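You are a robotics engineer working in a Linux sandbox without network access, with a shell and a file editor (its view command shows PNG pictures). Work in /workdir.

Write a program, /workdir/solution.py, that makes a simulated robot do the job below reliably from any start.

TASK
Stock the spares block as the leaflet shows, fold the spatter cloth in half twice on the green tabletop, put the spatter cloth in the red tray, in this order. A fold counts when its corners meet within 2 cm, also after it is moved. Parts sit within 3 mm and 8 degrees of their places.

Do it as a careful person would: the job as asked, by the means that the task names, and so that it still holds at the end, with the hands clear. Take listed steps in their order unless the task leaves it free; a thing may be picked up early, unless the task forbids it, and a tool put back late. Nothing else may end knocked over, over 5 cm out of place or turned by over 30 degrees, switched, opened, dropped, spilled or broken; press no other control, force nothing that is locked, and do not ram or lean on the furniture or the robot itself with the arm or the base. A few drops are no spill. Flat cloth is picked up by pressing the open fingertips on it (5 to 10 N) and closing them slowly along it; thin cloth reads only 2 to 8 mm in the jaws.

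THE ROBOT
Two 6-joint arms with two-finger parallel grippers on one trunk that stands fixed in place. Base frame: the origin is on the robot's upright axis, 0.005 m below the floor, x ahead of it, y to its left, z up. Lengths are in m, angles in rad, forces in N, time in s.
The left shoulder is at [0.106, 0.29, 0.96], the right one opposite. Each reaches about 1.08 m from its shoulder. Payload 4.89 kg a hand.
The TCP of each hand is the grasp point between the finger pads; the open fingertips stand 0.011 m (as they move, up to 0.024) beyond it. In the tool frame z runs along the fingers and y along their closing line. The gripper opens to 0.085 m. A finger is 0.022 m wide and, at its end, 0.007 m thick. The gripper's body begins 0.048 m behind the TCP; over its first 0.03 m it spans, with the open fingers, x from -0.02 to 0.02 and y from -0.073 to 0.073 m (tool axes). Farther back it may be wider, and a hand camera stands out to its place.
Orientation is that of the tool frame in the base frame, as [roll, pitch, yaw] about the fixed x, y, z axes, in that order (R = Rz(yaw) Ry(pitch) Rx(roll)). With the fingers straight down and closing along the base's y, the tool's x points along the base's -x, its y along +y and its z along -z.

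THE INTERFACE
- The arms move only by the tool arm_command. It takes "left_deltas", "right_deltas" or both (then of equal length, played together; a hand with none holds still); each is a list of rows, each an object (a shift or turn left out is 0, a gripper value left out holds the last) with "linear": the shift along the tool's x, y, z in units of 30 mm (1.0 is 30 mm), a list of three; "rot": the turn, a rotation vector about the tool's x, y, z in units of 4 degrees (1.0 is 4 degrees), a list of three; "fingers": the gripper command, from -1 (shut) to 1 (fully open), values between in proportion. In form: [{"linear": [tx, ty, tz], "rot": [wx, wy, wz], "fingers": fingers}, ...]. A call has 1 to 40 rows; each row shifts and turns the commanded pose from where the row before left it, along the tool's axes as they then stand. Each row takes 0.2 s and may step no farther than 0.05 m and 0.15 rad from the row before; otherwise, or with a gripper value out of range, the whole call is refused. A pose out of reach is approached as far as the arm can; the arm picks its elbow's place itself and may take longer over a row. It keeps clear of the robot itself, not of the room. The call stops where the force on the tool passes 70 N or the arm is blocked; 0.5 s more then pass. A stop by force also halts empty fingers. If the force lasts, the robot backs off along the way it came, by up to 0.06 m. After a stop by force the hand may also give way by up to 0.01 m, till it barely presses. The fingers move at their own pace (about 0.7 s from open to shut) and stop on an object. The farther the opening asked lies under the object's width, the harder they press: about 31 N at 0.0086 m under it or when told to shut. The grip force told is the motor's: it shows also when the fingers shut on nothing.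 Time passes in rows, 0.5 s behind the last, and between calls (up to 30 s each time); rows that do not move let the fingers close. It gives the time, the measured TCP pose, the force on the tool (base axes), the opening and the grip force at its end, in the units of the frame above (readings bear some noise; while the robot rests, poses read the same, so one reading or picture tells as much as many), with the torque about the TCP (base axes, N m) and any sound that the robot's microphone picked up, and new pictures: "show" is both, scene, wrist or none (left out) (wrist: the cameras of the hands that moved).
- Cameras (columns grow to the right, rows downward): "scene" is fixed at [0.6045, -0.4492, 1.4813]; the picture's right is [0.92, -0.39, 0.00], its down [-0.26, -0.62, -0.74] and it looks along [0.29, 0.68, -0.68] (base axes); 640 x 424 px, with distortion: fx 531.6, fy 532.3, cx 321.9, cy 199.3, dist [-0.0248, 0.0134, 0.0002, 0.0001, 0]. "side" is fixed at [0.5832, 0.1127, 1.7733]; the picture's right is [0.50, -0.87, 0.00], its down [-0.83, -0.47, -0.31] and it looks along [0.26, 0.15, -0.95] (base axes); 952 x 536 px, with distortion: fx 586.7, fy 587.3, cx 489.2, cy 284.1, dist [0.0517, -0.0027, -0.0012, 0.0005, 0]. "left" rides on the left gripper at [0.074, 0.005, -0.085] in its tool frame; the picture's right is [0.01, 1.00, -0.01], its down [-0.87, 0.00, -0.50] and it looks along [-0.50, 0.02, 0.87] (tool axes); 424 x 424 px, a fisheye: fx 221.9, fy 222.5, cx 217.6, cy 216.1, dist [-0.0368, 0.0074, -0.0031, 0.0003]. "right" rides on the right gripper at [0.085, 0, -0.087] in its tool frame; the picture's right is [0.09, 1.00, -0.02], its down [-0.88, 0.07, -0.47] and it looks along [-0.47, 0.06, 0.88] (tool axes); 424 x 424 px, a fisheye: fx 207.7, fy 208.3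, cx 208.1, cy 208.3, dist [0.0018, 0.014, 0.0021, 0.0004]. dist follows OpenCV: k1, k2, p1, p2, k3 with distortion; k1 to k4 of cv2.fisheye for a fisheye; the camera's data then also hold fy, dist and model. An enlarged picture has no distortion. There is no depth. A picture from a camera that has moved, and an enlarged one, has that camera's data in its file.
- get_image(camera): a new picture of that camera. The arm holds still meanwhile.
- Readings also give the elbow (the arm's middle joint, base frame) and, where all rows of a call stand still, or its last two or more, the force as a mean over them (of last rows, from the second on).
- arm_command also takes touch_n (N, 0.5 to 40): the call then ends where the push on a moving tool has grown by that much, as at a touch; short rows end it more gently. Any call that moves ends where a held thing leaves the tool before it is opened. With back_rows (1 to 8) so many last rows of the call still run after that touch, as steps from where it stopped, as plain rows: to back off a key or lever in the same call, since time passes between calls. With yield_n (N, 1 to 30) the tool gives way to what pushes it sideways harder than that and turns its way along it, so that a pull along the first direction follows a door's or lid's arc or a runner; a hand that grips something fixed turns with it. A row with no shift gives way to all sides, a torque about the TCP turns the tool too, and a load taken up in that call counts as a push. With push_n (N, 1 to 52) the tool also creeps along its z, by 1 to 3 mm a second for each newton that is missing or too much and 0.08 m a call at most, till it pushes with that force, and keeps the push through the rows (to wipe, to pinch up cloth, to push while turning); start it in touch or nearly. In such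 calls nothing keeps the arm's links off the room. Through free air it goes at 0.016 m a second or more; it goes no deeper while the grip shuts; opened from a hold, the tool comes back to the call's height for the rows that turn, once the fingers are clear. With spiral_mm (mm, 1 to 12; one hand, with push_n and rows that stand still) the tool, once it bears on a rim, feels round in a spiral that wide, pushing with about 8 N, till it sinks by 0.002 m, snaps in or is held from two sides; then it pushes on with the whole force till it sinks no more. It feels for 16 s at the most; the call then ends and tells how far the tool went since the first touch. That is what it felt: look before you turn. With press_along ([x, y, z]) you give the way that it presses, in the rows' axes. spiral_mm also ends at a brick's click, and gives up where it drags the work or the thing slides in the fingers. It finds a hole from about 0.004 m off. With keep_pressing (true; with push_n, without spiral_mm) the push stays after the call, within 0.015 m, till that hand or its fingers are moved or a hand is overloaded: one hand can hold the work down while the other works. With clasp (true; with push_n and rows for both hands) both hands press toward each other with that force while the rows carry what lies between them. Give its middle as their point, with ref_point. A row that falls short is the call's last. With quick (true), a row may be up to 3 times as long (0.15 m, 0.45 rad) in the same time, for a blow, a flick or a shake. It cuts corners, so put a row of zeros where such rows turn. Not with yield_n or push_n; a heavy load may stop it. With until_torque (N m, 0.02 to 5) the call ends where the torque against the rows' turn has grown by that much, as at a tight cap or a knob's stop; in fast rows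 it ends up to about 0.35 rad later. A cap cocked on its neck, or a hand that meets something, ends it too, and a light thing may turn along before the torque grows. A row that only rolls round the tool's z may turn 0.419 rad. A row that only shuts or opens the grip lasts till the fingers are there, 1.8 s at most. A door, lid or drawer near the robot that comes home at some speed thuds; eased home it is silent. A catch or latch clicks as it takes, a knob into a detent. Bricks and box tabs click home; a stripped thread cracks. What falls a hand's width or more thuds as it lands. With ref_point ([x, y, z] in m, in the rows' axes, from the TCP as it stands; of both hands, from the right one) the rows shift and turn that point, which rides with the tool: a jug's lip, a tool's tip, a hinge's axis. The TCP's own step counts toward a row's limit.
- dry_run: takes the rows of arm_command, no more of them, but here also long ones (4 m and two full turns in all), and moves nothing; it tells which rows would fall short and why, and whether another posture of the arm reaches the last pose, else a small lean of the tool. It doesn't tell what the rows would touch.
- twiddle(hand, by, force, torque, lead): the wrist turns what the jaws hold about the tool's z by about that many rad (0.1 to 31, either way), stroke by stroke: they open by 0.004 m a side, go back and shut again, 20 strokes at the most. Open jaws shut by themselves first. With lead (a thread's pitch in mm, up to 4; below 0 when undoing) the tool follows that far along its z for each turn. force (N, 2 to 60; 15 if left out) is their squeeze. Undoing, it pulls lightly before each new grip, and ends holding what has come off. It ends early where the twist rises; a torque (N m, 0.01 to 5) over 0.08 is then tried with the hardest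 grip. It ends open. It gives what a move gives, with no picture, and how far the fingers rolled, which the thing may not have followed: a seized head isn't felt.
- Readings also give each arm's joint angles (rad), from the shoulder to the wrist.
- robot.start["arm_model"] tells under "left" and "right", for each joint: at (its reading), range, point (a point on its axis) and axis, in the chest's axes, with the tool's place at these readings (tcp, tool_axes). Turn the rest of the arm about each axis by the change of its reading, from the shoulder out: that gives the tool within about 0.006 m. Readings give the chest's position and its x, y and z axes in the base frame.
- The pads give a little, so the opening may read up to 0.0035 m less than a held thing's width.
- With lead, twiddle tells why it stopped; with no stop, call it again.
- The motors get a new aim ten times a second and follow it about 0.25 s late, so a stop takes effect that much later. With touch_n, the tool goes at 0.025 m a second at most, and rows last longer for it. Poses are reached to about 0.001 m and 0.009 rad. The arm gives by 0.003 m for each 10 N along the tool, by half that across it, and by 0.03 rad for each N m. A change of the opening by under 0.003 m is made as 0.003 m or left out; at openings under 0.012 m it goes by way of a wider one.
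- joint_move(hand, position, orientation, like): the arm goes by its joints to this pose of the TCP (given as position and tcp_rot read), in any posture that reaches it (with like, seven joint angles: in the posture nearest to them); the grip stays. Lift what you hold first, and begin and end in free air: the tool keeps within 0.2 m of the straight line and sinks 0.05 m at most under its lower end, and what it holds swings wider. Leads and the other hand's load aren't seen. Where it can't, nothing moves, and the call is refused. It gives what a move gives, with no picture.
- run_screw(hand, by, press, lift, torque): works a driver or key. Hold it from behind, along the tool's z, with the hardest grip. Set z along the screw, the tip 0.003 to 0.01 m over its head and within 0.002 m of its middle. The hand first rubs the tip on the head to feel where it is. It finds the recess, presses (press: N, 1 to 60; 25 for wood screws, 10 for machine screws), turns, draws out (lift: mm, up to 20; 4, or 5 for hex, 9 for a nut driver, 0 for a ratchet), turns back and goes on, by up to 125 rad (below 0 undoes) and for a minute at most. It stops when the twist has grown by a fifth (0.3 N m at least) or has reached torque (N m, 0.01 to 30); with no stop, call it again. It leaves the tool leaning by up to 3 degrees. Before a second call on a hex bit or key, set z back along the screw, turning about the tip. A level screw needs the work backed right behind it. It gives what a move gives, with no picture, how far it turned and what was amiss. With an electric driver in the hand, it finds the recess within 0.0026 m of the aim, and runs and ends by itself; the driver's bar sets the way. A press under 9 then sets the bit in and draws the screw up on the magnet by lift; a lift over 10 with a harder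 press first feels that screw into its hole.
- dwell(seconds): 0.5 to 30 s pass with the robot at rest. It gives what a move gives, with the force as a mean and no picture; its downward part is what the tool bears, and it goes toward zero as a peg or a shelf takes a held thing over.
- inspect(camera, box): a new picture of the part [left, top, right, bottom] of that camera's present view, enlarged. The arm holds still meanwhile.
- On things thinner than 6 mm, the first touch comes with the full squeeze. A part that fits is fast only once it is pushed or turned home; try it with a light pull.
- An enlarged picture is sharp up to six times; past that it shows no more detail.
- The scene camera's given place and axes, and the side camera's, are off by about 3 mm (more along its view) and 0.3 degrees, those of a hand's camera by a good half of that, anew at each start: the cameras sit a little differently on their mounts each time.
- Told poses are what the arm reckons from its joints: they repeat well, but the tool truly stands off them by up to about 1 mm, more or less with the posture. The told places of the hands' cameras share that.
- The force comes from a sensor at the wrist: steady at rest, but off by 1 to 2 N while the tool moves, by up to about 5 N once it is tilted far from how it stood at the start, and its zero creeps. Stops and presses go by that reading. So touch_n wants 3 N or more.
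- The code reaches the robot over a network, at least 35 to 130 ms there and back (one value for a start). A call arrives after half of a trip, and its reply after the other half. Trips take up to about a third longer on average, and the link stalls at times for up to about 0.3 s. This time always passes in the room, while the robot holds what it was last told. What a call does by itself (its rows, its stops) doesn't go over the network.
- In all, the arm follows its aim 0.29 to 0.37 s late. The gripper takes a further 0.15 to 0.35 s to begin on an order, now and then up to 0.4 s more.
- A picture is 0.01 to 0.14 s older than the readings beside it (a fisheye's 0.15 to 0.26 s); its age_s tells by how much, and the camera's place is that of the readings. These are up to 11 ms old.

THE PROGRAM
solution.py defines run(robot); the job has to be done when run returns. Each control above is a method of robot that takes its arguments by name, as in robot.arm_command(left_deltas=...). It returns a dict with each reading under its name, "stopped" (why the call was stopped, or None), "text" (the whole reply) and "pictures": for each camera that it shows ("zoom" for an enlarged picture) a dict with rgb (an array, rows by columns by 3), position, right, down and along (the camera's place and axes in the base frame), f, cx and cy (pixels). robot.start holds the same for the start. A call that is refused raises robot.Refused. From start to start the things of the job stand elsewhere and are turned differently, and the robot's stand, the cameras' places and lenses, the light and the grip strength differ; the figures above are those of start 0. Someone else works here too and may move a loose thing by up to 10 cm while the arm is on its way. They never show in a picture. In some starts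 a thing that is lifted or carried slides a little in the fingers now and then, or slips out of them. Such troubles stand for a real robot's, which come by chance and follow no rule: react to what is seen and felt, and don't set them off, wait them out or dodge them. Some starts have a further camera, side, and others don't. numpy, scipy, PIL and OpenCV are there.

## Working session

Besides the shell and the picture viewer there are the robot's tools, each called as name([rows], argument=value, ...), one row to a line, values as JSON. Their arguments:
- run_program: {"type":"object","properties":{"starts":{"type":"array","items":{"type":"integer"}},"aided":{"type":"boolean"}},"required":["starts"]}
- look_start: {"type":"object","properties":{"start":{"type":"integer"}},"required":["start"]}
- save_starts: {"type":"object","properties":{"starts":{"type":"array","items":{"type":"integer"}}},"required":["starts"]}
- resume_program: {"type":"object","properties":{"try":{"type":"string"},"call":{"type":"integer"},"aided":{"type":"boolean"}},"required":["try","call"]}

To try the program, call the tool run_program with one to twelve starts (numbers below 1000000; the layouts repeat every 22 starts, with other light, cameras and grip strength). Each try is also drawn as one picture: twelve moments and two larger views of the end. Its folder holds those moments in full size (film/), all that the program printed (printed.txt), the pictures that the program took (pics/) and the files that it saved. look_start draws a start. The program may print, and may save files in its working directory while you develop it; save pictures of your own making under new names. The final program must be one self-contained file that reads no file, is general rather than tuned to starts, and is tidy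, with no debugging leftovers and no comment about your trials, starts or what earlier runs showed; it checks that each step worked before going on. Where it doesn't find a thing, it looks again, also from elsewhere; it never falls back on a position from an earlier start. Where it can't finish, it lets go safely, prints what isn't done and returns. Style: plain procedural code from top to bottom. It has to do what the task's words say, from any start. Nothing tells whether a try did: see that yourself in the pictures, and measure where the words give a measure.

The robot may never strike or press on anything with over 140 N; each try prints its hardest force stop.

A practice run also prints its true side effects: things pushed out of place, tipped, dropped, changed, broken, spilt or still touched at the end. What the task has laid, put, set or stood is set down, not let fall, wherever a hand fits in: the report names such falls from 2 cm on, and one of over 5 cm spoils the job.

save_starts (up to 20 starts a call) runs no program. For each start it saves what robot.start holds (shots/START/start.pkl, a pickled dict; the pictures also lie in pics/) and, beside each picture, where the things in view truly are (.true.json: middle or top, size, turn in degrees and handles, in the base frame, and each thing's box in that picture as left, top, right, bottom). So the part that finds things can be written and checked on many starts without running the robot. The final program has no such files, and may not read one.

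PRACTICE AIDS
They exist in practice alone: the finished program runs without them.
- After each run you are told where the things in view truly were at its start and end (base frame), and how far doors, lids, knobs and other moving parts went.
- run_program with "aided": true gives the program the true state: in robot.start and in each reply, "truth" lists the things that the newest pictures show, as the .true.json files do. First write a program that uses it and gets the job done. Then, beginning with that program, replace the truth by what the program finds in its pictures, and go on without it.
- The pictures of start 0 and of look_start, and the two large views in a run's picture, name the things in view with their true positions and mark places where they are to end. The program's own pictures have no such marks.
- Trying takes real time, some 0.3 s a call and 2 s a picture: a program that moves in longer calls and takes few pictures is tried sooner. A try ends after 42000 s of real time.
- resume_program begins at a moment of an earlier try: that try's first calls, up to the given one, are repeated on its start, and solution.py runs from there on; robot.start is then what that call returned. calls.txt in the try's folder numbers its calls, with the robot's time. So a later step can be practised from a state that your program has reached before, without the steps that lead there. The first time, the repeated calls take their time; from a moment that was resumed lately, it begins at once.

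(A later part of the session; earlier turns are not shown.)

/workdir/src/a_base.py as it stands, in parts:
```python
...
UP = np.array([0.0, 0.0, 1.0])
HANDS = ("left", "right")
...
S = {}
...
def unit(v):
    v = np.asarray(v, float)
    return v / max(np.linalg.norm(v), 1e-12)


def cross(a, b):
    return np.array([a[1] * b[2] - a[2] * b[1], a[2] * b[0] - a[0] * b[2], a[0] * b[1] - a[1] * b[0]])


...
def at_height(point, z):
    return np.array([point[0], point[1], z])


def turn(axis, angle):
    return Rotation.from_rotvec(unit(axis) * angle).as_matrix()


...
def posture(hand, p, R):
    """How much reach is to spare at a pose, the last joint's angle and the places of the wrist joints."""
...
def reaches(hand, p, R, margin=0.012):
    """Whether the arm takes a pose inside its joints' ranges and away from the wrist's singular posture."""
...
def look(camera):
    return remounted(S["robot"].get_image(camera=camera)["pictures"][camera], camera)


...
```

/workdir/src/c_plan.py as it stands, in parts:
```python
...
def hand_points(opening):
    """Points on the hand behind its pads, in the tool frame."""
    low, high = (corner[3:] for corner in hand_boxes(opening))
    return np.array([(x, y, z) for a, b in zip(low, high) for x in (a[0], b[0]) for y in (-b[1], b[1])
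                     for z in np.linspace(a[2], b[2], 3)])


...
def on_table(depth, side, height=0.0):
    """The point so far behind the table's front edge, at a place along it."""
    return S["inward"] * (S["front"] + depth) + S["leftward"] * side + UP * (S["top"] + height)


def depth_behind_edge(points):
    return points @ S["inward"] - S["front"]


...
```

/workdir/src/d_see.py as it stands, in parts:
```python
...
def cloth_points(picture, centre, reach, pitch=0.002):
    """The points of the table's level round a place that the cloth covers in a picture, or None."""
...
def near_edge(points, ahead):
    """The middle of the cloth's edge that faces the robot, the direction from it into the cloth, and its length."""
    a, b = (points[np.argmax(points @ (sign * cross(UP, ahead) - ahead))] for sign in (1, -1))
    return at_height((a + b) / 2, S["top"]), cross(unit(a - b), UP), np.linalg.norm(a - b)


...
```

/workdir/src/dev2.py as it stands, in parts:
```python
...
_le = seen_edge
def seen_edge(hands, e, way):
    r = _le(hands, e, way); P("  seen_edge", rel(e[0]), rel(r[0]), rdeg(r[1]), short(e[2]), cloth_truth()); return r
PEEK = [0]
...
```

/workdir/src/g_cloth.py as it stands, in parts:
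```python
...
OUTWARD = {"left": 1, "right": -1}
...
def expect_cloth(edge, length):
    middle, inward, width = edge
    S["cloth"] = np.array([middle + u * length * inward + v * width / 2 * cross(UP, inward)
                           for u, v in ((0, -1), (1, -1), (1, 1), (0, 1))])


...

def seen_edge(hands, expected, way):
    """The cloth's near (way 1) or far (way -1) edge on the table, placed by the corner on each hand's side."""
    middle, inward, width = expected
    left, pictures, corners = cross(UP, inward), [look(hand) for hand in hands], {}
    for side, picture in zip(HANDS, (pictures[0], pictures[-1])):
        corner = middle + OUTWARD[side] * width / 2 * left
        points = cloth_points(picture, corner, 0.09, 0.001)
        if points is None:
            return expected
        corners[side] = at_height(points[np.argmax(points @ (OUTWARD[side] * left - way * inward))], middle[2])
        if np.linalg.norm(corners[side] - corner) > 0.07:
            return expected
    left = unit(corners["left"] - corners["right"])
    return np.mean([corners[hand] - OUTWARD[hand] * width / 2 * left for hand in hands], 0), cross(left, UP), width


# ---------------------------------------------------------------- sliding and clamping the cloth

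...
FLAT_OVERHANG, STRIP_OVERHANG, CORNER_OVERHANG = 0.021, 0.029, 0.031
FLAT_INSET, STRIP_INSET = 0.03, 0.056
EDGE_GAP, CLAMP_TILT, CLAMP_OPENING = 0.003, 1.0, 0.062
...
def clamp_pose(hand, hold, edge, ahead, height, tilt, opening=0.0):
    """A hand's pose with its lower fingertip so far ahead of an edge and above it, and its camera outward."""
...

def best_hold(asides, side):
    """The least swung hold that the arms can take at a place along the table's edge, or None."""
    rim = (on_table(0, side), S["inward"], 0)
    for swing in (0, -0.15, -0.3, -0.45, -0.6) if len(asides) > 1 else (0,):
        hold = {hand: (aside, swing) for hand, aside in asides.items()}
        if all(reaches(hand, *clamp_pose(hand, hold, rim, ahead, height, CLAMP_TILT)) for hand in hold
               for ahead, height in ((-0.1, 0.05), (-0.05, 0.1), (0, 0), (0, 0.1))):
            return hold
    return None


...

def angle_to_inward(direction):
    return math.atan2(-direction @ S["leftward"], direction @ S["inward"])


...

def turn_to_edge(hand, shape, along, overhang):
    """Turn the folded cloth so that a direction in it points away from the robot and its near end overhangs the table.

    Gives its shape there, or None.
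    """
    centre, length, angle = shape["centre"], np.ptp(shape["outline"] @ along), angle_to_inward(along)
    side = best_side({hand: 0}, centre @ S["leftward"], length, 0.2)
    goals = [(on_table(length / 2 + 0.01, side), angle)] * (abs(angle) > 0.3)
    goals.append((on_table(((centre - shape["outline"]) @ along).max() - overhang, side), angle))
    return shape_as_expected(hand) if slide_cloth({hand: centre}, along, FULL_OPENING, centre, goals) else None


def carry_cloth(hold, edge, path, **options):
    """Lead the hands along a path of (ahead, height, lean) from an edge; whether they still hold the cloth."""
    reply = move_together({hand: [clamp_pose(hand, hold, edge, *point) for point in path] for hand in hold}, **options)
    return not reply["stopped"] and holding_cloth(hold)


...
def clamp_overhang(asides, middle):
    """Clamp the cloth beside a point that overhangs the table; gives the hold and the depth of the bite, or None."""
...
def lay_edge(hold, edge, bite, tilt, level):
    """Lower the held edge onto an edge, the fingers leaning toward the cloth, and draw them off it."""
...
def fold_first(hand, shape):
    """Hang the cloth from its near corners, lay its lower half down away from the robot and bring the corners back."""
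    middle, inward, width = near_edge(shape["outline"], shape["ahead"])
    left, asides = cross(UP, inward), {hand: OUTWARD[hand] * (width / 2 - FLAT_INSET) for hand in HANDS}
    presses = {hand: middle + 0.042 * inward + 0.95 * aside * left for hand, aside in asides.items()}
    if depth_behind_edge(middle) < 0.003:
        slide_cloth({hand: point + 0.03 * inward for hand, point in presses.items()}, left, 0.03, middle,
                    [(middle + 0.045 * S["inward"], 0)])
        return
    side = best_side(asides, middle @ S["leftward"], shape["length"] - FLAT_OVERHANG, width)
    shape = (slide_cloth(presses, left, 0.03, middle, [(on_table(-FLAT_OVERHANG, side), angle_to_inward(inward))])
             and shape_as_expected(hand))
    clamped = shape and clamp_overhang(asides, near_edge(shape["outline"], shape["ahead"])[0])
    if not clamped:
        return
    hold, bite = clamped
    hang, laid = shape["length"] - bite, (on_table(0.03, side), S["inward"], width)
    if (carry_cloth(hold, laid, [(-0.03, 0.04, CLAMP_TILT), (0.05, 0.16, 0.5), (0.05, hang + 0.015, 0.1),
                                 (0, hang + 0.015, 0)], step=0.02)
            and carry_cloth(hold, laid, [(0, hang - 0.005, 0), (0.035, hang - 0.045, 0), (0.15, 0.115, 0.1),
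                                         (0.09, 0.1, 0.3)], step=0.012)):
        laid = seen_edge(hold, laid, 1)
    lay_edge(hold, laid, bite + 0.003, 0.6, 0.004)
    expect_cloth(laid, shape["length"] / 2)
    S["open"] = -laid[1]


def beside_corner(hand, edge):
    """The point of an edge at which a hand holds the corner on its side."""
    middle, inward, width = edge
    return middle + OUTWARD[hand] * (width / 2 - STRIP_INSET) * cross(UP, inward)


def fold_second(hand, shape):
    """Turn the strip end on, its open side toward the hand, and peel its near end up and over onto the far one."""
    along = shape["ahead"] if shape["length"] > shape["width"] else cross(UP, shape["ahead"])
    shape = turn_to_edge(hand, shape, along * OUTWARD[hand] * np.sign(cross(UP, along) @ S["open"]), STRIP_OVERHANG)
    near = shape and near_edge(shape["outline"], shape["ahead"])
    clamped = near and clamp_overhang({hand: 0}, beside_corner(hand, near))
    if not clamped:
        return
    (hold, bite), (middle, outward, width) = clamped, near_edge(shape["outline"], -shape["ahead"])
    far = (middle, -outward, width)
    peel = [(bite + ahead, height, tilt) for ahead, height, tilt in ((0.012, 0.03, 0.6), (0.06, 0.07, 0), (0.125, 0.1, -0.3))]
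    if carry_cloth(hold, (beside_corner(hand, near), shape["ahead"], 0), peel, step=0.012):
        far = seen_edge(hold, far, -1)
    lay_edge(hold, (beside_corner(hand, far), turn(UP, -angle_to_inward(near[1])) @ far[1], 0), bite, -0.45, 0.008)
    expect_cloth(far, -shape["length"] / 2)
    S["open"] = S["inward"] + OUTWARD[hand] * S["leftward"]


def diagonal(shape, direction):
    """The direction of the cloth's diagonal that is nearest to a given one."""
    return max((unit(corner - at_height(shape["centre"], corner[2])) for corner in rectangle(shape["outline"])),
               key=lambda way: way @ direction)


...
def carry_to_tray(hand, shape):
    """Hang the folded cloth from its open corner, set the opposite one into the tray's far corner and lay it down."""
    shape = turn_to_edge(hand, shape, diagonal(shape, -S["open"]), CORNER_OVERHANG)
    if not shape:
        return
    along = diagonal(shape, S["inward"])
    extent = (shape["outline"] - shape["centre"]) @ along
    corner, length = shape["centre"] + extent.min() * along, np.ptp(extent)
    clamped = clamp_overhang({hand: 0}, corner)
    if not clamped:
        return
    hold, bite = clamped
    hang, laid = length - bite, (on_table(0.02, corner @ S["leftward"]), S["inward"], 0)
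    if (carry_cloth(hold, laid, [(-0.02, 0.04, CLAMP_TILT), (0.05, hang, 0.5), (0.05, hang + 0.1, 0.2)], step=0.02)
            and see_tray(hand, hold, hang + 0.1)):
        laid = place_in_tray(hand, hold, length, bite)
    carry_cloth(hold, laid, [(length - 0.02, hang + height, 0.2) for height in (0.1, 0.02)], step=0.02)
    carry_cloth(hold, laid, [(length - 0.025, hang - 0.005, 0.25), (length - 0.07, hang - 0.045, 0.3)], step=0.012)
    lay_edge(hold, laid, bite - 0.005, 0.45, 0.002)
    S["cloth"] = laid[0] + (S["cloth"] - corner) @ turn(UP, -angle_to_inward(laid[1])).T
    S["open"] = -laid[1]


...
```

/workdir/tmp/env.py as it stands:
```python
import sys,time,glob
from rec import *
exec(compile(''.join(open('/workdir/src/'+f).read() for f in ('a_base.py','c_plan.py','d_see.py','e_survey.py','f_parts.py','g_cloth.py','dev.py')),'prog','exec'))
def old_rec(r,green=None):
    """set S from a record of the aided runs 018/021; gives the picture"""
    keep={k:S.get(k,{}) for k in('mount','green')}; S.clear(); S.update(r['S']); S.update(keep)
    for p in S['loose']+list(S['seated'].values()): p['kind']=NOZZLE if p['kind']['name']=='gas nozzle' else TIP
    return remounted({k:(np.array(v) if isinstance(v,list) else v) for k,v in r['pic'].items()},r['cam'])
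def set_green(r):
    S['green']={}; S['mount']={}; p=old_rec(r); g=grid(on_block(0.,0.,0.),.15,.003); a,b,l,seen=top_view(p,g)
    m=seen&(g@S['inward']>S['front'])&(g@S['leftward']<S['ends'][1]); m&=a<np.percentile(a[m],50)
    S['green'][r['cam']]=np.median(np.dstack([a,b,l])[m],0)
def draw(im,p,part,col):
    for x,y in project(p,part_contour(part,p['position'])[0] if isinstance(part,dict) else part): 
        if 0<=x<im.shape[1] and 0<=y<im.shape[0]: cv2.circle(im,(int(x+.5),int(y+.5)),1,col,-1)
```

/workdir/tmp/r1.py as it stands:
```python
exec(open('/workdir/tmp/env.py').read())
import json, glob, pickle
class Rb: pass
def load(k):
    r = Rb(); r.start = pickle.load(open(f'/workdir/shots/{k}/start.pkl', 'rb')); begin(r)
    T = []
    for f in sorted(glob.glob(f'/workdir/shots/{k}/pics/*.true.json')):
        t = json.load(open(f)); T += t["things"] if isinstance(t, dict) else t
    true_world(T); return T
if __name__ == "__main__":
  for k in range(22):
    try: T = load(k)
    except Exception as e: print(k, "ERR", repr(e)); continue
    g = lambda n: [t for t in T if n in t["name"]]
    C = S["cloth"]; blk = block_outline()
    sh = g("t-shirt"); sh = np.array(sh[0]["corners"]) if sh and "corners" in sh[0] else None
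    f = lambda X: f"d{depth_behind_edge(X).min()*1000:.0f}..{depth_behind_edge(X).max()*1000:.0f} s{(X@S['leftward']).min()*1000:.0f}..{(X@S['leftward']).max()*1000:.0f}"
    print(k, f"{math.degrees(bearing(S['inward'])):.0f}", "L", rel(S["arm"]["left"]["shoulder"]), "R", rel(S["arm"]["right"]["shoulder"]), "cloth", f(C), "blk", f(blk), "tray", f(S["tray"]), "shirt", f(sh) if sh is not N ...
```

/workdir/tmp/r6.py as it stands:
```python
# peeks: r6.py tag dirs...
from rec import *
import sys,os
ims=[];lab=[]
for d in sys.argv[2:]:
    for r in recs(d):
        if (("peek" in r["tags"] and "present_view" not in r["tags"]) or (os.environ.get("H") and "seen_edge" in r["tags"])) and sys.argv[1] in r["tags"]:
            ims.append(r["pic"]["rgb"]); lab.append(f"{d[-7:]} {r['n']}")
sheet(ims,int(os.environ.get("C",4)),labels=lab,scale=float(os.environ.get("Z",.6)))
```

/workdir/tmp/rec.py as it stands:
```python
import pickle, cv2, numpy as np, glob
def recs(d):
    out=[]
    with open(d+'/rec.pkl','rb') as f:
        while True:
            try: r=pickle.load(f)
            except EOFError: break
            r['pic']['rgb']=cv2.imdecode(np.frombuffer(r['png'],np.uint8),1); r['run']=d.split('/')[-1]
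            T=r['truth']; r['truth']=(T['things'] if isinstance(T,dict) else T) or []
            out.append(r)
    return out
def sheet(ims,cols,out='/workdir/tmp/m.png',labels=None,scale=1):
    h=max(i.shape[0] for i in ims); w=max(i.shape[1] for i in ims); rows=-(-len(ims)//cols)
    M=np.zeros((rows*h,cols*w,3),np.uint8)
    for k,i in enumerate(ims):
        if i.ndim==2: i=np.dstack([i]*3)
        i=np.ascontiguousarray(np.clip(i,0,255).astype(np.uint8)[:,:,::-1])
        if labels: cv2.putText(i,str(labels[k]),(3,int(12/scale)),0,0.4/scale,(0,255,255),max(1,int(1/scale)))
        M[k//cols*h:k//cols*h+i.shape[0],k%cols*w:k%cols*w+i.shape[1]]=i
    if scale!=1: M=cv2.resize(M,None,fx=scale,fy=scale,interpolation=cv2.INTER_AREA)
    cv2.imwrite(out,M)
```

View /workdir/tmp/m.png

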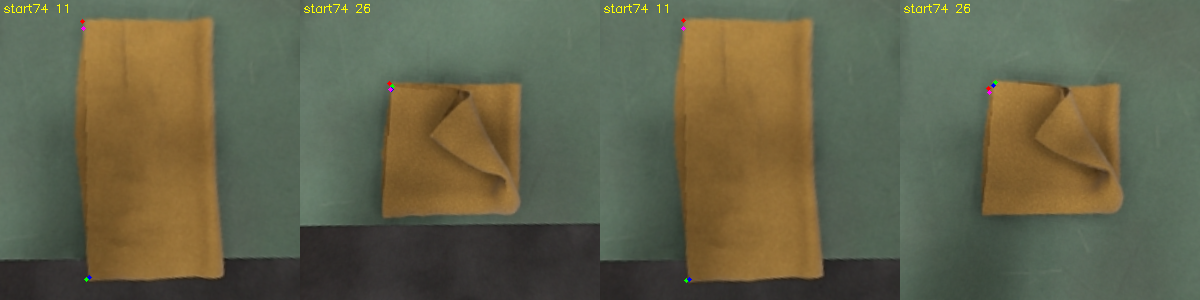

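```bash
cd /workdir/tmp; cat > r8.py <<'E'
__name__="x"; exec(open('r1.py').read())
def body(hand,pose,opening=0.02):
    p,R=pose; m,s,f=posture(hand,p,R)[2]; arm=S["arm"][hand]; d=f-arm["shoulder"]; L=np.linalg.norm(d); u=d/L; n=unit(UP-u*u[2])
    a=(arm["upper"]**2-arm["fore"]**2+L*L)/(2*L); el=arm["shoulder"]+a*u+n*math.sqrt(max(arm["upper"]**2-a*a,0))
    pts=[(*q,0) for q in p+hand_points(opening)@R.T]
    for A,B in ((p-0.15*R[:,2],m),(m,s),(s,f),(f,el)): pts+=[(*q,0.05) for q in np.linspace(A,B,8)]
    return np.array(pts)
def gap(P):
    a,b=body("left",P["left"]),body("right",P["right"]); return round(1000*(np.linalg.norm(a[:,None,:3]-b[:,:3],axis=2)-a[:,None,3]-b[:,3]).min())
for k in (0,3,8,13,1,5,15,21):
    load(k); side=max(S["cloth"].mean(0)@S["leftward"],0.1); print(k,round(side,2),S["arm"]["left"]["offset"].round(3),S["arm"]["right"]["offset"].round(3), "fold1", [gap({h:clamp_pose(h,{h:(OUTWARD[h]*.108,0)},(on_table(0,side),S["inward"],0),*q) for h in HANDS}) for q in((0,0,1.0),(.03,.28,0),(.05,0,.6))])
    for s in (0.15,0,-0.3,-0.45):
        hold={h:(OUTWARD[h]*.047,s-OUTWARD[h]*.35) for h in HANDS}; e=(on_table(0,side),S["inward"],0); o=[]
        for q in ((-.1,.03,1.0),(0,0,1.0),(.03,.12,-.3),(.135,.01,-.45),(.235,.01,-.45)):
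            P={h:clamp_pose(h,hold,e,*q) for h in HANDS}
            o.append("/".join(f'{math.atan2(R[:,2]@S["inward"],-R[2,2]):.1f}'+"!"*(not reaches(h,p,R)) for h,(p,R) in P.items())+f" g{gap(P)}")
        print("   ",s,o)
E
python r8.py
```

```text
0 0.12 -0.134 0.134 fold1 [92, 92, 92]
    0.15 ['1.0/0.9 g28', '1.0/0.9 g28', '-0.3/-0.4 g28', '-0.5/-0.5 g28', '-0.3/-0.3 g31']
    0 ['1.0/1.0 g26', '1.0/1.0 g26', '-0.3/-0.3 g26', '-0.5/-0.5 g26', '-0.3/-0.2 g32']
    -0.3 ['0.9/1.0 g33', '0.9/1.0 g33', '-0.4/-0.3 g33', '-0.6/-0.4 g32', '-0.4/-0.1 g36']
    -0.45 ['0.8/1.0 g34', '0.8/1.0 g34', '-0.5/-0.3 g34', '-0.6/-0.3 g31', '-0.4/0.0 g39']
3 0.13 -0.134 0.134 fold1 [92, 92, 92]
    0.15 ['1.0/0.9 g28', '1.0/0.9 g28', '-0.3/-0.4 g28', '-0.5/-0.5 g28', '-0.2/-0.3 g28']
    0 ['1.0/1.0 g26', '1.0/1.0 g26', '-0.3/-0.3 g26', '-0.5/-0.5 g26', '-0.2/-0.2 g26']
    -0.3 ['0.9/1.0 g33', '0.9/1.0 g33', '-0.4/-0.3 g33', '-0.6/-0.5 g33', '-0.3/-0.1 g32']
    -0.45 ['0.8/1.0 g34', '0.8/1.0 g34', '-0.5/-0.3 g34', '-0.6/-0.4 g31', '-0.3/-0.0 g31']
8 0.15 -0.134 0.134 fold1 [92, 92, 92]
    0.15 ['1.0/0.9 g28', '1.0/0.9 g28', '-0.3/-0.4 g28', '-0.4/-0.2 g45', '-0.1/0.3 g43']
    0 ['1.0/1.0 g26', '1.0/1.0 g26', '-0.3/-0.3 g26', '-0.4/-0.1 g48', '-0.1/0.4 g46']
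    -0.3 ['0.9/1.0 g33', '0.9/1.0 g33', '-0.4/-0.2 g32', '-0.5/0.1 g57', '-0.1/0.5 g59']
    -0.45 ['0.8/1.0 g34', '0.8/1.0 g34', '-0.5/-0.1 g33', '-0.6/0.2 g62', '-0.2/0.7 g62']
13 0.1 -0.134 0.134 fold1 [92, 92, 92]
    0.15 ['1.0/0.9 g28', '1.0/0.9 g28', '-0.3/-0.4 g28', '-0.5/-0.5 g28', '-0.5/-0.3 g40']
    0 ['1.0/1.0 g26', '1.0/1.0 g26', '-0.3/-0.3 g26', '-0.5/-0.5 g26', '-0.5/-0.2 g41']
    -0.3 ['0.9!/1.0 g33', '0.9/1.0 g33', '-0.4/-0.3 g33', '-0.6/-0.5 g33', '-0.6/-0.1 g43']
    -0.45 ['0.8!/1.0 g34', '0.8/1.0 g34', '-0.5/-0.3 g34', '-0.6/-0.4 g31', '-0.6/-0.0 g49']
1 0.2 -0.134 0.134 fold1 [92, 92, 92]
    0.15 ['1.0/0.9 g28', '1.0/0.9 g28', '-0.2/-0.4 g28', '0.1/-0.5 g50', '0.5/-0.5 g65']
    0 ['1.0/1.0 g26', '1.0/1.0 g26', '-0.2/-0.3 g29', '0.1/-0.5 g42', '0.5/-0.5 g63']
    -0.3 ['0.9/1.0 g33', '0.9/1.0 g33', '-0.3/-0.3 g39', '0.1/-0.5 g35', '0.6/-0.5 g41']
    -0.45 ['0.8/1.0 g34', '0.8/1.0 g34', '-0.3/-0.3 g34', '0.1/-0.5 g33', '0.7/-0.5 g37']
5 0.1 -0.134 0.134 fold1 [92, 94, 92]
    0.15 ['1.0/0.9! g28', '1.0/0.9! g28', '-0.0/-0.4 g41', '0.3/-0.5 g51', '-0.5!/-0.5 g28']
    0 ['1.0/1.0! g26', '1.0/1.0! g26', '-0.0/-0.3 g45', '0.3/-0.5 g47', '-0.5!/-0.5 g26']
    -0.3 ['0.9/1.0 g33', '0.9/1.0 g33', '-0.1/-0.3 g37', '0.3/-0.5 g43', '-0.6!/-0.5 g33']
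    -0.45 ['0.8/1.0 g34', '0.8/1.0 g34', '-0.1/-0.3 g28', '0.4/-0.5 g25', '-0.6!/-0.5 g34']
15 0.1 -0.134 0.134 fold1 [92, 93, 92]
    0.15 ['1.0/0.9! g28', '1.0/0.9! g28', '-0.1/-0.4 g36', '0.3/-0.5 g49', '-0.5!/-0.5 g28']
    0 ['1.0/1.0! g26', '1.0/1.0! g26', '-0.1/-0.3 g41', '0.3/-0.5 g44', '-0.5!/-0.5 g26']
    -0.3 ['0.9/1.0! g33', '0.9/1.0 g33', '-0.1/-0.3 g38', '0.3/-0.5 g41', '-0.6!/-0.5 g33']
    -0.45 ['0.8/1.0! g34', '0.8/1.0 g34', '-0.1/-0.3 g30', '0.3/-0.5 g29', '-0.6!/-0.5 g34']
21 0.21 -0.134 0.134 fold1 [92, 94, 92]
    0.15 ['1.0/0.9 g28', '1.0/0.9 g28', '-0.0/-0.4 g41', '0.4/-0.5 g54', '-0.5!/-0.5 g28']
    0 ['1.0/1.0 g26', '1.0/1.0 g26', '0.0/-0.3 g48', '0.4/-0.5 g50', '-0.5!/-0.5 g26']
    -0.3 ['0.9/1.0 g33', '0.9/1.0 g33', '-0.0/-0.3 g37', '0.4/-0.5 g40', '-0.6!/-0.5 g33']
    -0.45 ['0.8/1.0 g34', '0.8/1.0 g34', '0.0/-0.3 g26', '0.5/-0.5 g25', '-0.6!/-0.5 g34']
```

```bash
cd /workdir && python - <<'E'
p='/workdir/src/g_cloth.py'; s=open(p).read()
a=s.index('def seen_edge'); b=s.index('# ---------------------------------------------------------------- sliding')
s=s[:a]+'''def seen_edge(expected, way, sides):
    """The cloth's near (way 1) or far (way -1) edge as both hands see it, placed by its corners on the given sides."""
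    middle, inward, width = expected
    left, corners = cross(UP, inward), {}
    for hand in HANDS:
        corner = middle + OUTWARD[hand] * width / 2 * left
        points = cloth_points(look(hand), corner, 0.09, 0.001)
        if points is None:
            return expected
        corners[hand] = at_height(points[np.argmax(points @ (OUTWARD[hand] * left - way * inward))], middle[2])
        if np.linalg.norm(corners[hand] - corner) > 0.07:
            return expected
    left = unit(corners["left"] - corners["right"])
    return np.mean([corners[side] - OUTWARD[side] * width / 2 * left for side in sides], 0), cross(left, UP), width


'''+s[b:]
s=s.replace('laid = seen_edge(hold, laid, 1)','laid = seen_edge(laid, 1, HANDS)')
s=s.replace('FLAT_INSET, STRIP_INSET = 0.03, 0.056','FLAT_INSET, STRIP_INSET = 0.03, 0.024')
a=s.index('def best_hold'); b=s.index('def angle_to_inward')
s=s[:a]+'''def at_corners(width, inset):
    return {hand: OUTWARD[hand] * (width / 2 - inset) for hand in HANDS}


def best_hold(asides, side):
    """The least swung hold that the arms can take at a place along the table's edge, or None.

    Two hands that clamp close together are swung apart.
    """
    rim, both = (on_table(0, side), S["inward"], 0), len(asides) > 1
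    apart = 0.35 * (both and asides["left"] < 0.09)
    for swing in (0, -0.15, -0.3, -0.45, -0.6) if both else (0,):
        hold = {hand: (aside, swing - OUTWARD[hand] * apart) for hand, aside in asides.items()}
        if all(reaches(hand, *clamp_pose(hand, hold, rim, ahead, height, CLAMP_TILT)) for hand in hold
               for ahead, height in ((-0.1, 0.05), (-0.05, 0.1), (0, 0), (0, 0.1))):
            return hold
    return None


def best_side(asides, wanted, length, width):
    """The place along the table's edge where a cloth of this size lies clear of other things and is easy to clamp."""
    others = S["clutter"][depth_behind_edge(S["clutter"]) < length] @ S["leftward"]

    def cost(side):
        hold, gap = best_hold(asides, side), np.abs(others - side).min(initial=1) - width / 2
        swing = -min(swing for _, swing in hold.values()) if hold else 100
        return 8 * max(0.025 - gap, 0) + abs(side - wanted) + 0.5 * swing
    return min(wanted + np.arange(-0.2, 0.201, 0.01), key=cost)


'''+s[b:]
s=s.replace('def turn_to_edge(hand, shape, along, overhang):','def turn_to_edge(hand, shape, along, overhang, asides):').replace('side = best_side({hand: 0}, centre','side = best_side(asides, centre')
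s=s.replace('CORNER_OVERHANG)\n    if not shape','CORNER_OVERHANG, {hand: 0})\n    if not shape')
a=s.index('def beside_corner'); b=s.index('def diagonal')
s=s[:a]+'''def fold_second(hand, shape):
    """Turn the strip end on, draw it toward the robot by its near corners and turn these over onto the far ones."""
    along = shape["ahead"] if shape["length"] > shape["width"] else cross(UP, shape["ahead"])
    along = along * OUTWARD[hand] * np.sign(cross(UP, along) @ S["open"])
    shape = turn_to_edge(hand, shape, along, STRIP_OVERHANG, at_corners(S["flat"] / 2, STRIP_INSET))
    near = shape and near_edge(shape["outline"], shape["ahead"])
    clamped = near and clamp_overhang(at_corners(near[2], STRIP_INSET), near[0])
    if not clamped:
        return
    (hold, bite), half = clamped, shape["length"] / 2
    crease = on_table(0.016, near[0] @ S["leftward"])
    far = (on_table(0.008 + half, (shape["centre"] + half * shape["ahead"]) @ S["leftward"]), shape["ahead"], near[2])
    arc = [((bite - half) * math.cos(angle), (half - bite) * math.sin(angle), min(1.4 - angle, CLAMP_TILT))
           for angle in np.linspace(0.2, 1.7, 7)]
    if carry_cloth(hold, (crease, S["inward"], 0), arc, step=0.012):
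        far = seen_edge(far, -1, [hand])
    lay_edge(hold, (far[0], turn(UP, -angle_to_inward(near[1])) @ far[1], 0), bite, -0.6, 0.008)
    expect_cloth(far, -half)
    S["open"] = S["inward"] + OUTWARD[hand] * S["leftward"]


'''+s[b:]
open(p,'w').write(s)
p='/workdir/src/dev2.py'; s=open(p).read()
s=s.replace('def seen_edge(hands, e, way):\n    r = _le(hands, e, way)','def seen_edge(e, way, hands):\n    r = _le(e, way, hands)'); open(p,'w').write(s)
E
./mk dev2 x18
```

```text
(no output)
```

resume_program(try="039_start74", call=200, aided=true)

```text
start 74: the program ran to its end; ended at 453 s after 27 calls; force stops 0; side effects: none; picture: runs/042_start74/film.png
truly, at the start (base frame, m): spares block middle [0.844, 0.505, 0.758], turned -82.0 degrees; gas nozzle middle [0.745, 0.622, 0.761], turned -8.0 degrees; contact tip middle [0.782, 0.378, 0.741], turned 59.0 degrees; gas nozzle middle [0.771, 0.454, 0.761], turned 175.0 degrees; contact tip middle [0.777, 0.311, 0.741], turned 82.0 degrees; gas nozzle middle [0.722, 0.287, 0.761], turned -32.0 degrees; contact tip middle [0.865, 0.361, 0.741], turned 82.0 degrees; gas nozzle middle [0.828, 0.614, 0.761], turned -80.0 degrees; contact tip middle [0.839, 0.307, 0.741], turned 85.0 degrees; spatter cloth middle [0.947, 0.153, 0.737], its own corners [[0.805, 0.298, 0.736], [0.794, 0.02, 0.737], [1.088, 0.024, 0.736], [1.093, 0.269, 0.736]], 98% lying open; green tabletop top [1.049, -0.236, 0.735], turned -90.0 degrees; red tray top [1.021, 0.456, 0.739], turned -89.0 degrees; blue work t-shirt middle [0.866, -0.267, 0.758], its own corners (two of the hem, then the upper outer ends) [[0.938, -0.069, 0.737], [0.863, -0.21, 0.737], [0.981, -0.3, 0.748], [0.94, -0.141, 0.751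]], the middle of its top edge [0.882, -0.429, 0.776], 23% lying open
truly, at the end (base frame, m): spares block middle [0.844, 0.505, 0.758], turned -82.0 degrees; gas nozzle middle [0.857, 0.569, 0.784], turned -38.0 degrees; contact tip middle [0.827, 0.482, 0.769], turned 74.0 degrees; gas nozzle middle [0.868, 0.486, 0.784], turned -111.0 degrees; contact tip middle [0.822, 0.522, 0.769], turned 119.0 degrees; gas nozzle middle [0.862, 0.527, 0.784], turned 58.0 degrees; contact tip middle [0.833, 0.441, 0.769], turned 120.0 degrees; gas nozzle middle [0.874, 0.446, 0.784], turned -154.0 degrees; contact tip middle [0.816, 0.563, 0.769], turned 149.0 degrees; spatter cloth middle [0.781, 0.154, 0.74], its own corners [[0.837, 0.226, 0.738], [0.842, 0.222, 0.738], [0.84, 0.221, 0.74], [0.832, 0.225, 0.736]], 26% lying open; green tabletop top [1.049, -0.236, 0.735], turned -90.0 degrees; red tray top [1.021, 0.456, 0.739], turned -89.0 degrees; red tray middle [1.021, 0.456, 0.753], turned -89.0 degrees
```

```bash
cd /workdir && cut -c1-170 $(./last)/log.txt | tail -9; cd tmp; H=1 C=4 Z=.6 python r6.py fold_second $(../last)
```

```text
2 0 see_cloth (left) -> [92, 155]@-0.8 151x285 f0.96 TRUE [[30,299,3],[22,23,4],[25,25,2],[31,293,1]] top 14 open 0.49 GAP 6 4 max 276
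11 417 see_cloth (left) -> [119, 153]@3.1 286x153 f0.95 TRUE [[256,221,3],[-21,215,2],[-21,212,0],[249,221,1]] top 14 open 0.5 GAP 7 4 max 277
16 clamp [-19, 142] -> ('(0.0471,-0.3500)', '0.0125') TRUE [[251,221,3],[-19,215,16],[-19,212,13],[246,221,1]] top 16 open 0.5 GAP 5 4 max 270 w 2.8 2.4 g 28 28
  peek 19 TRUE [[142,224,3],[41,215,143],[40,211,144],[137,224,1]] top 146 open 0.26 GAP 5 4 max 175 w 2.4 2.4 g 27 28
  seen_edge [151, 160] [145, 152] 2.1 0.1421 TRUE [[142,224,3],[41,215,143],[40,211,144],[137,224,1]] top 146 open 0.26
  SHORT 22 4 (-0.0195,0.0140,-0.6000)
  peek 23 TRUE [[140,225,3],[130,224,25],[129,221,26],[136,224,1]] top 33 open 0.25 GAP 5 3 max 26 w 2.4 2.4 g 28 28
27 453 see_cloth (left) -> [83, 150]@6.4 143x161 f0.95 TRUE [[140,226,3],[145,222,3],[143,221,5],[135,225,1]] top 21 open 0.26 GAP 5 3 max 11
```

View /workdir/tmp/m.png

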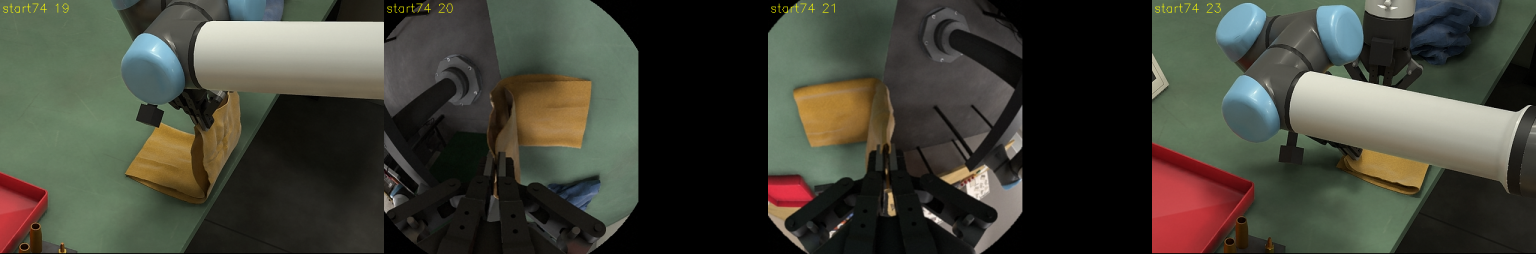

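```bash
cd /workdir && sed -i 's/@ far\[1\], 0), bite, -0.6, 0.008)/@ far[1], 0), bite + 0.003, -0.6, 0.008)/' src/g_cloth.py && ./mk dev2 xf
```

```text
(no output)
```

run_program(starts=[81,71,57,46,63,54], aided=true)

```text
start 81: the program ran to its end; ended at 496 s after 251 calls; force stops 0; side effects: none; picture: runs/043_start81/film.png
truly, at the start (base frame, m): spares block middle [0.782, -0.24, 0.769], turned -135.0 degrees; gas nozzle middle [0.772, -0.102, 0.772], turned 69.0 degrees; contact tip middle [0.664, -0.276, 0.752], turned 39.0 degrees; gas nozzle middle [0.641, -0.229, 0.772], turned -41.0 degrees; contact tip middle [0.615, -0.279, 0.752], turned 35.0 degrees; gas nozzle middle [0.725, -0.141, 0.772], turned 77.0 degrees; contact tip middle [0.703, -0.33, 0.752], turned 47.0 degrees; gas nozzle middle [0.891, -0.177, 0.772], turned -92.0 degrees; contact tip middle [0.654, -0.357, 0.752], turned 45.0 degrees; spatter cloth middle [0.622, -0.539, 0.748], its own corners [[0.63, -0.337, 0.747], [0.42, -0.52, 0.748], [0.625, -0.731, 0.747], [0.807, -0.567, 0.747]], 97% lying open; green tabletop top [0.412, -0.887, 0.746], turned -136.0 degrees; red tray top [0.922, -0.366, 0.75], turned -130.0 degrees; water bottle middle [0.8, 0.128, 0.882], turned -147.0 degrees; blue work t-shirt middle [0.263, -0.776, 0.769], its own corners (two of the hem, then the upper outer ends) [[0.456, -0.692, 0.748], [0.302, -0.734, 0.748], [0.319, -0.882, 0.759], [0.406, -0.743, 0.762]], the middle of its top edge [0.157, -0.9, 0.787], 23% lying open
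truly, at the end (base frame, m): spares block middle [0.782, -0.239, 0.769], turned -135.0 degrees; gas nozzle middle [0.811, -0.239, 0.795], turned -112.0 degrees; contact tip middle [0.783, -0.21, 0.78], turned 43.0 degrees; gas nozzle middle [0.753, -0.297, 0.795], turned 68.0 degrees; contact tip middle [0.724, -0.268, 0.78], turned 30.0 degrees; gas nozzle middle [0.781, -0.268, 0.795], turned 98.0 degrees; contact tip middle [0.811, -0.182, 0.78], turned 36.0 degrees; gas nozzle middle [0.841, -0.211, 0.795], turned -123.0 degrees; contact tip middle [0.753, -0.239, 0.78], turned 11.0 degrees; spatter cloth middle [0.596, -0.403, 0.75], its own corners [[0.554, -0.463, 0.75], [0.603, -0.519, 0.75], [0.609, -0.515, 0.747], [0.553, -0.456, 0.753]], 32% lying open; green tabletop top [0.412, -0.887, 0.746], turned -136.0 degrees; red tray top [0.922, -0.366, 0.75], turned -130.0 degrees
Stopped: the cloth lies in a heap. Not done: fold the spatter cloth twice and put it in the red tray.

start 71: the program ran to its end; ended at 402 s after 209 calls; force stops 0; side effects: none; picture: runs/043_start71/film.png
truly, at the start (base frame, m): spares block middle [0.815, -0.185, 0.763], turned -122.0 degrees; gas nozzle middle [0.789, -0.11, 0.765], turned 91.0 degrees; contact tip middle [0.711, -0.198, 0.746], turned 51.0 degrees; gas nozzle middle [0.618, -0.265, 0.765], turned -103.0 degrees; contact tip middle [0.67, -0.249, 0.746], turned 45.0 degrees; gas nozzle middle [0.732, -0.149, 0.765], turned 32.0 degrees; contact tip middle [0.738, -0.267, 0.746], turned 60.0 degrees; gas nozzle middle [0.584, -0.312, 0.765], turned -107.0 degrees; contact tip middle [0.737, -0.34, 0.746], turned 65.0 degrees; spatter cloth middle [0.688, -0.517, 0.742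], its own corners [[0.649, -0.318, 0.741], [0.488, -0.546, 0.742], [0.736, -0.702, 0.741], [0.875, -0.5, 0.741]], 97% lying open; green tabletop top [0.519, -0.874, 0.74], turned -131.0 degrees; red tray top [0.951, -0.359, 0.744], turned -126.0 degrees; degreaser spray bottle middle [0.82, 0.174, 0.853], turned 65.0 degrees; blue work t-shirt middle [0.36, -0.778, 0.763], its own corners (two of the hem, then the upper outer ends) [[0.545, -0.676, 0.742], [0.396, -0.732, 0.741], [0.426, -0.878, 0.753], [0.5, -0.731, 0.756]], the middle of its top edge [0.266, -0.911, 0.781], 23% lying open; jig star knob middle [0.802, 0.341, 0.753], turned 175.0 degrees; spacer sleeve middle [0.878, 0.311, 0.757], turned -35.0 degrees
truly, at the end (base frame, m): spares block middle [0.815, -0.185, 0.763], turned -122.0 degrees; gas nozzle middle [0.863, -0.143, 0.788], turned 150.0 degrees; contact tip middle [0.786, -0.191, 0.773], turned 45.0 degrees; gas nozzle middle [0.82, -0.212, 0.788], turned -69.0 degrees; contact tip middle [0.765, -0.225, 0.773], turned 91.0 degrees; gas nozzle middle [0.843, -0.179, 0.788], turned 64.0 degrees; contact tip middle [0.829, -0.122, 0.773], turned 28.0 degrees; gas nozzle middle [0.799, -0.247, 0.788], turned -66.0 degrees; contact tip middle [0.808, -0.157, 0.773], turned 48.0 degrees; spatter cloth middle [0.606, -0.364, 0.739], its own corners [[0.51, -0.29, 0.686], [0.61, -0.508, 0.756], [0.599, -0.511, 0.746], [0.527, -0.298, 0.679]], 47% lying open; green tabletop top [0.519, -0.874, 0.74], turned -131.0 degrees; red tray top [0.951, -0.359, 0.744], turned -126.0 degrees; round frame foot middle [0.701, 0.438, 0.761], turned 10.0 degrees
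Stopped: the cloth lies in a heap. Not done: fold the spatter cloth twice and put it in the red tray.

start 57: the program ran to its end; ended at 568 s after 272 calls; force stops 0; side effects: none; picture: runs/043_start57/film.png
truly, at the start (base frame, m): spares block middle [0.728, 0.439, 0.768], turned -98.0 degrees; gas nozzle middle [0.624, 0.36, 0.771], turned 45.0 degrees; contact tip middle [0.666, 0.316, 0.75], turned 98.0 degrees; gas nozzle middle [0.652, 0.521, 0.771], turned 32.0 degrees; contact tip middle [0.655, 0.278, 0.75], turned 80.0 degrees; gas nozzle middle [0.645, 0.394, 0.771], turned -112.0 degrees; contact tip middle [0.731, 0.322, 0.75], turned 87.0 degrees; gas nozzle middle [0.612, 0.214, 0.771], turned 41.0 degrees; contact tip middle [0.825, 0.28, 0.75], turned 57.0 degrees; spatter cloth middle [0.8, 0.077, 0.746], its own corners [[0.654, 0.216, 0.745], [0.654, -0.062, 0.746], [0.947, -0.047, 0.745], [0.943, 0.196, 0.745]], 96% lying open; green tabletop top [0.927, -0.293, 0.744], turned -90.0 degrees; red tray top [0.947, 0.424, 0.748], turned -90.0 degrees; water bottle middle [0.811, 0.75, 0.88], turned -6.0 degrees; flanged bronze bush middle [0.556, 0.825, 0.757], turned -33.0 degrees; blue work t-shirt middle [0.744, -0.323, 0.767], its own corners (two of the hem, then the upper outer ends) [[0.818, -0.125, 0.745], [0.741, -0.265, 0.745], [0.859, -0.357, 0.756], [0.819, -0.197, 0.76]], the middle of its top edge [0.758, -0.485, 0.785], 23% lying open; flanged bronze bush middle [0.478, 0.825, 0.757], turned 51.0 degrees
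truly, at the end (base frame, m): spares block middle [0.728, 0.439, 0.768], turned -98.0 degrees; gas nozzle middle [0.747, 0.414, 0.795], turned 103.0 degrees; contact tip middle [0.704, 0.421, 0.78], turned 73.0 degrees; gas nozzle middle [0.752, 0.458, 0.795], turned 33.0 degrees; contact tip middle [0.697, 0.378, 0.78], turned 120.0 degrees; gas nozzle middle [0.758, 0.5, 0.795], turned -53.0 degrees; contact tip middle [0.715, 0.506, 0.78], turned 134.0 degrees; gas nozzle middle [0.741, 0.372, 0.795], turned 113.0 degrees; contact tip middle [0.709, 0.463, 0.78], turned 120.0 degrees; spatter cloth middle [0.947, 0.399, 0.753], its own corners [[0.879, 0.346, 0.751], [0.874, 0.345, 0.752], [0.872, 0.349, 0.753], [0.884, 0.342, 0.749]], 25% lying open; green tabletop top [0.927, -0.293, 0.744], turned -90.0 degrees; red tray top [0.947, 0.424, 0.748], turned -90.0 degrees
Stopped: the cloth lies on the tray's rim. Not done: fold the spatter cloth twice and put it in the red tray.

start 46: the program ran to its end; ended at 509 s after 243 calls; force stops 0; side effects: none; picture: runs/043_start46/film.png
truly, at the start (base frame, m): spares block middle [0.831, -0.123, 0.756], turned -128.0 degrees; gas nozzle middle [0.589, -0.283, 0.759], turned -60.0 degrees; contact tip middle [0.715, -0.18, 0.739], turned 61.0 degrees; gas nozzle middle [0.776, -0.064, 0.759], turned -110.0 degrees; contact tip middle [0.688, -0.205, 0.739], turned 43.0 degrees; gas nozzle middle [0.828, -0.01, 0.759], turned 2.0 degrees; contact tip middle [0.762, -0.225, 0.739], turned 40.0 degrees; gas nozzle middle [0.734, -0.132, 0.759], turned 159.0 degrees; contact tip middle [0.752, -0.295, 0.739], turned 43.0 degrees; spatter cloth middle [0.696, -0.425, 0.735],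 its own corners [[0.673, -0.226, 0.734], [0.494, -0.437, 0.736], [0.729, -0.614, 0.734], [0.883, -0.421, 0.734]], 97% lying open; green tabletop top [0.562, -0.831, 0.734], turned -128.0 degrees; red tray top [0.971, -0.263, 0.738], turned -135.0 degrees; short steel tube middle [0.713, 0.196, 0.794], turned -109.0 degrees; water bottle middle [0.911, 0.138, 0.869], turned 82.0 degrees; blue work t-shirt middle [0.399, -0.742, 0.756], its own corners (two of the hem, then the upper outer ends) [[0.579, -0.632, 0.735], [0.433, -0.695, 0.735], [0.469, -0.839, 0.746], [0.536, -0.689, 0.75]], the middle of its top edge [0.311, -0.879, 0.774], 23% lying open
truly, at the end (base frame, m): spares block middle [0.829, -0.125, 0.756], turned -129.0 degrees; gas nozzle middle [0.808, -0.186, 0.782], turned -23.0 degrees; contact tip middle [0.826, -0.096, 0.767], turned 44.0 degrees; gas nozzle middle [0.832, -0.154, 0.782], turned -51.0 degrees; contact tip middle [0.775, -0.16, 0.767], turned 74.0 degrees; gas nozzle middle [0.858, -0.122, 0.782], turned 66.0 degrees; contact tip middle [0.852, -0.065, 0.767], turned 0.0 degrees; gas nozzle middle [0.884, -0.09, 0.782], turned -140.0 degrees; contact tip middle [0.801, -0.128, 0.767], turned 106.0 degrees; spatter cloth middle [0.989, -0.245, 0.75], its own corners [[0.906, -0.27, 0.742], [0.868, -0.258, 0.742], [0.87, -0.264, 0.74], [1.084, -0.143, 0.734]], 37% lying open; green tabletop top [0.562, -0.831, 0.734], turned -128.0 degrees; red tray top [0.971, -0.263, 0.738], turned -135.0 degrees; round frame foot middle [0.667, 0.486, 0.753], turned 18.0 degrees
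Stopped: the cloth lies in a heap. Not done: fold the spatter cloth twice and put it in the red tray.

start 63: the program ran to its end; ended at 516 s after 252 calls; force stops 0; side effects: none; picture: runs/043_start63/film.png
truly, at the start (base frame, m): spares block middle [0.733, 0.531, 0.758], turned -79.0 degrees; gas nozzle middle [0.587, 0.34, 0.761], turned 126.0 degrees; contact tip middle [0.639, 0.408, 0.741], turned 134.0 degrees; gas nozzle middle [0.631, 0.586, 0.761], turned 137.0 degrees; contact tip middle [0.667, 0.354, 0.741], turned 106.0 degrees; gas nozzle middle [0.588, 0.614, 0.761], turned 72.0 degrees; contact tip middle [0.798, 0.389, 0.741], turned 110.0 degrees; gas nozzle middle [0.615, 0.537, 0.761], turned -164.0 degrees; contact tip middle [0.739, 0.359, 0.741], turned 96.0 degrees; spatter cloth middle [0.826, 0.189, 0.737], its own corners [[0.661, 0.305, 0.736], [0.701, 0.029, 0.738], [0.989, 0.087, 0.736], [0.95, 0.329, 0.736]], 97% lying open; green tabletop top [0.991, -0.169, 0.736], turned -83.0 degrees; red tray top [0.934, 0.495, 0.739], turned -81.0 degrees; short steel tube middle [0.527, 0.792, 0.796], turned 128.0 degrees
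truly, at the end (base frame, m): spares block middle [0.735, 0.53, 0.758], turned -80.0 degrees; gas nozzle middle [0.751, 0.553, 0.784], turned -146.0 degrees; contact tip middle [0.719, 0.506, 0.769], turned 59.0 degrees; gas nozzle middle [0.765, 0.474, 0.784], turned 89.0 degrees; contact tip middle [0.712, 0.546, 0.769], turned 89.0 degrees; gas nozzle middle [0.758, 0.513, 0.784], turned 66.0 degrees; contact tip middle [0.726, 0.467, 0.769], turned 73.0 degrees; gas nozzle middle [0.745, 0.592, 0.784], turned -129.0 degrees; contact tip middle [0.705, 0.586, 0.769], turned 135.0 degrees; spatter cloth middle [0.931, 0.487, 0.743], its own corners [[0.884, 0.418, 0.742], [0.872, 0.415, 0.742], [0.875, 0.423, 0.745], [0.883, 0.417, 0.74]], 26% lying open; green tabletop top [0.991, -0.169, 0.736], turned -83.0 degrees; red tray top [0.934, 0.495, 0.739], turned -81.0 degrees

start 54: the program ran to its end; ended at 485 s after 248 calls; force stops 0; side effects: none; picture: runs/043_start54/film.png
truly, at the start (base frame, m): spares block middle [0.885, -0.13, 0.767], turned -139.0 degrees; gas nozzle middle [0.881, 0.008, 0.77], turned 124.0 degrees; contact tip middle [0.753, -0.137, 0.748], turned 15.0 degrees; gas nozzle middle [0.565, -0.315, 0.77], turned 177.0 degrees; contact tip middle [0.716, -0.224, 0.748], turned 39.0 degrees; gas nozzle middle [0.823, -0.041, 0.77], turned -112.0 degrees; contact tip middle [0.78, -0.208, 0.748], turned 41.0 degrees; gas nozzle middle [0.917, -0.012, 0.77], turned -35.0 degrees; contact tip middle [0.801, -0.307, 0.748], turned 32.0 degrees; spatter cloth middle [0.709, -0.42, 0.743], its own corners [[0.697, -0.218, 0.743], [0.506, -0.422, 0.744], [0.731, -0.61, 0.743], [0.895, -0.429, 0.743]],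 96% lying open; green tabletop top [0.524, -0.8, 0.742], turned -134.0 degrees; red tray top [0.998, -0.279, 0.746], turned -147.0 degrees; blue work t-shirt middle [0.372, -0.693, 0.764], its own corners (two of the hem, then the upper outer ends) [[0.563, -0.604, 0.743], [0.41, -0.65, 0.743], [0.43, -0.798, 0.754], [0.514, -0.656, 0.758]], the middle of its top edge [0.269, -0.819, 0.783], 23% lying open; short steel tube middle [0.86, 0.217, 0.802], turned -86.0 degrees
truly, at the end (base frame, m): spares block middle [0.885, -0.131, 0.767], turned -139.0 degrees; gas nozzle middle [0.883, -0.163, 0.795], turned 142.0 degrees; contact tip middle [0.853, -0.128, 0.779], turned 30.0 degrees; gas nozzle middle [0.848, -0.192, 0.795], turned -154.0 degrees; contact tip middle [0.819, -0.157, 0.779], turned 30.0 degrees; gas nozzle middle [0.917, -0.133, 0.795], turned -96.0 degrees; contact tip middle [0.921, -0.07, 0.779], turned 53.0 degrees; gas nozzle middle [0.95, -0.104, 0.795], turned -7.0 degrees; contact tip middle [0.887, -0.099, 0.779], turned 30.0 degrees; spatter cloth middle [1.017, -0.285, 0.76], its own corners [[1.096, -0.266, 0.747], [1.037, -0.185, 0.748], [1.019, -0.186, 0.748], [1.073, -0.29, 0.747]], 28% lying open; green tabletop top [0.524, -0.8, 0.742], turned -134.0 degrees; red tray top [0.998, -0.279, 0.746], turned -147.0 degrees
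Stopped: the cloth lies in a heap. Not done: fold the spatter cloth twice and put it in the red tray.
```

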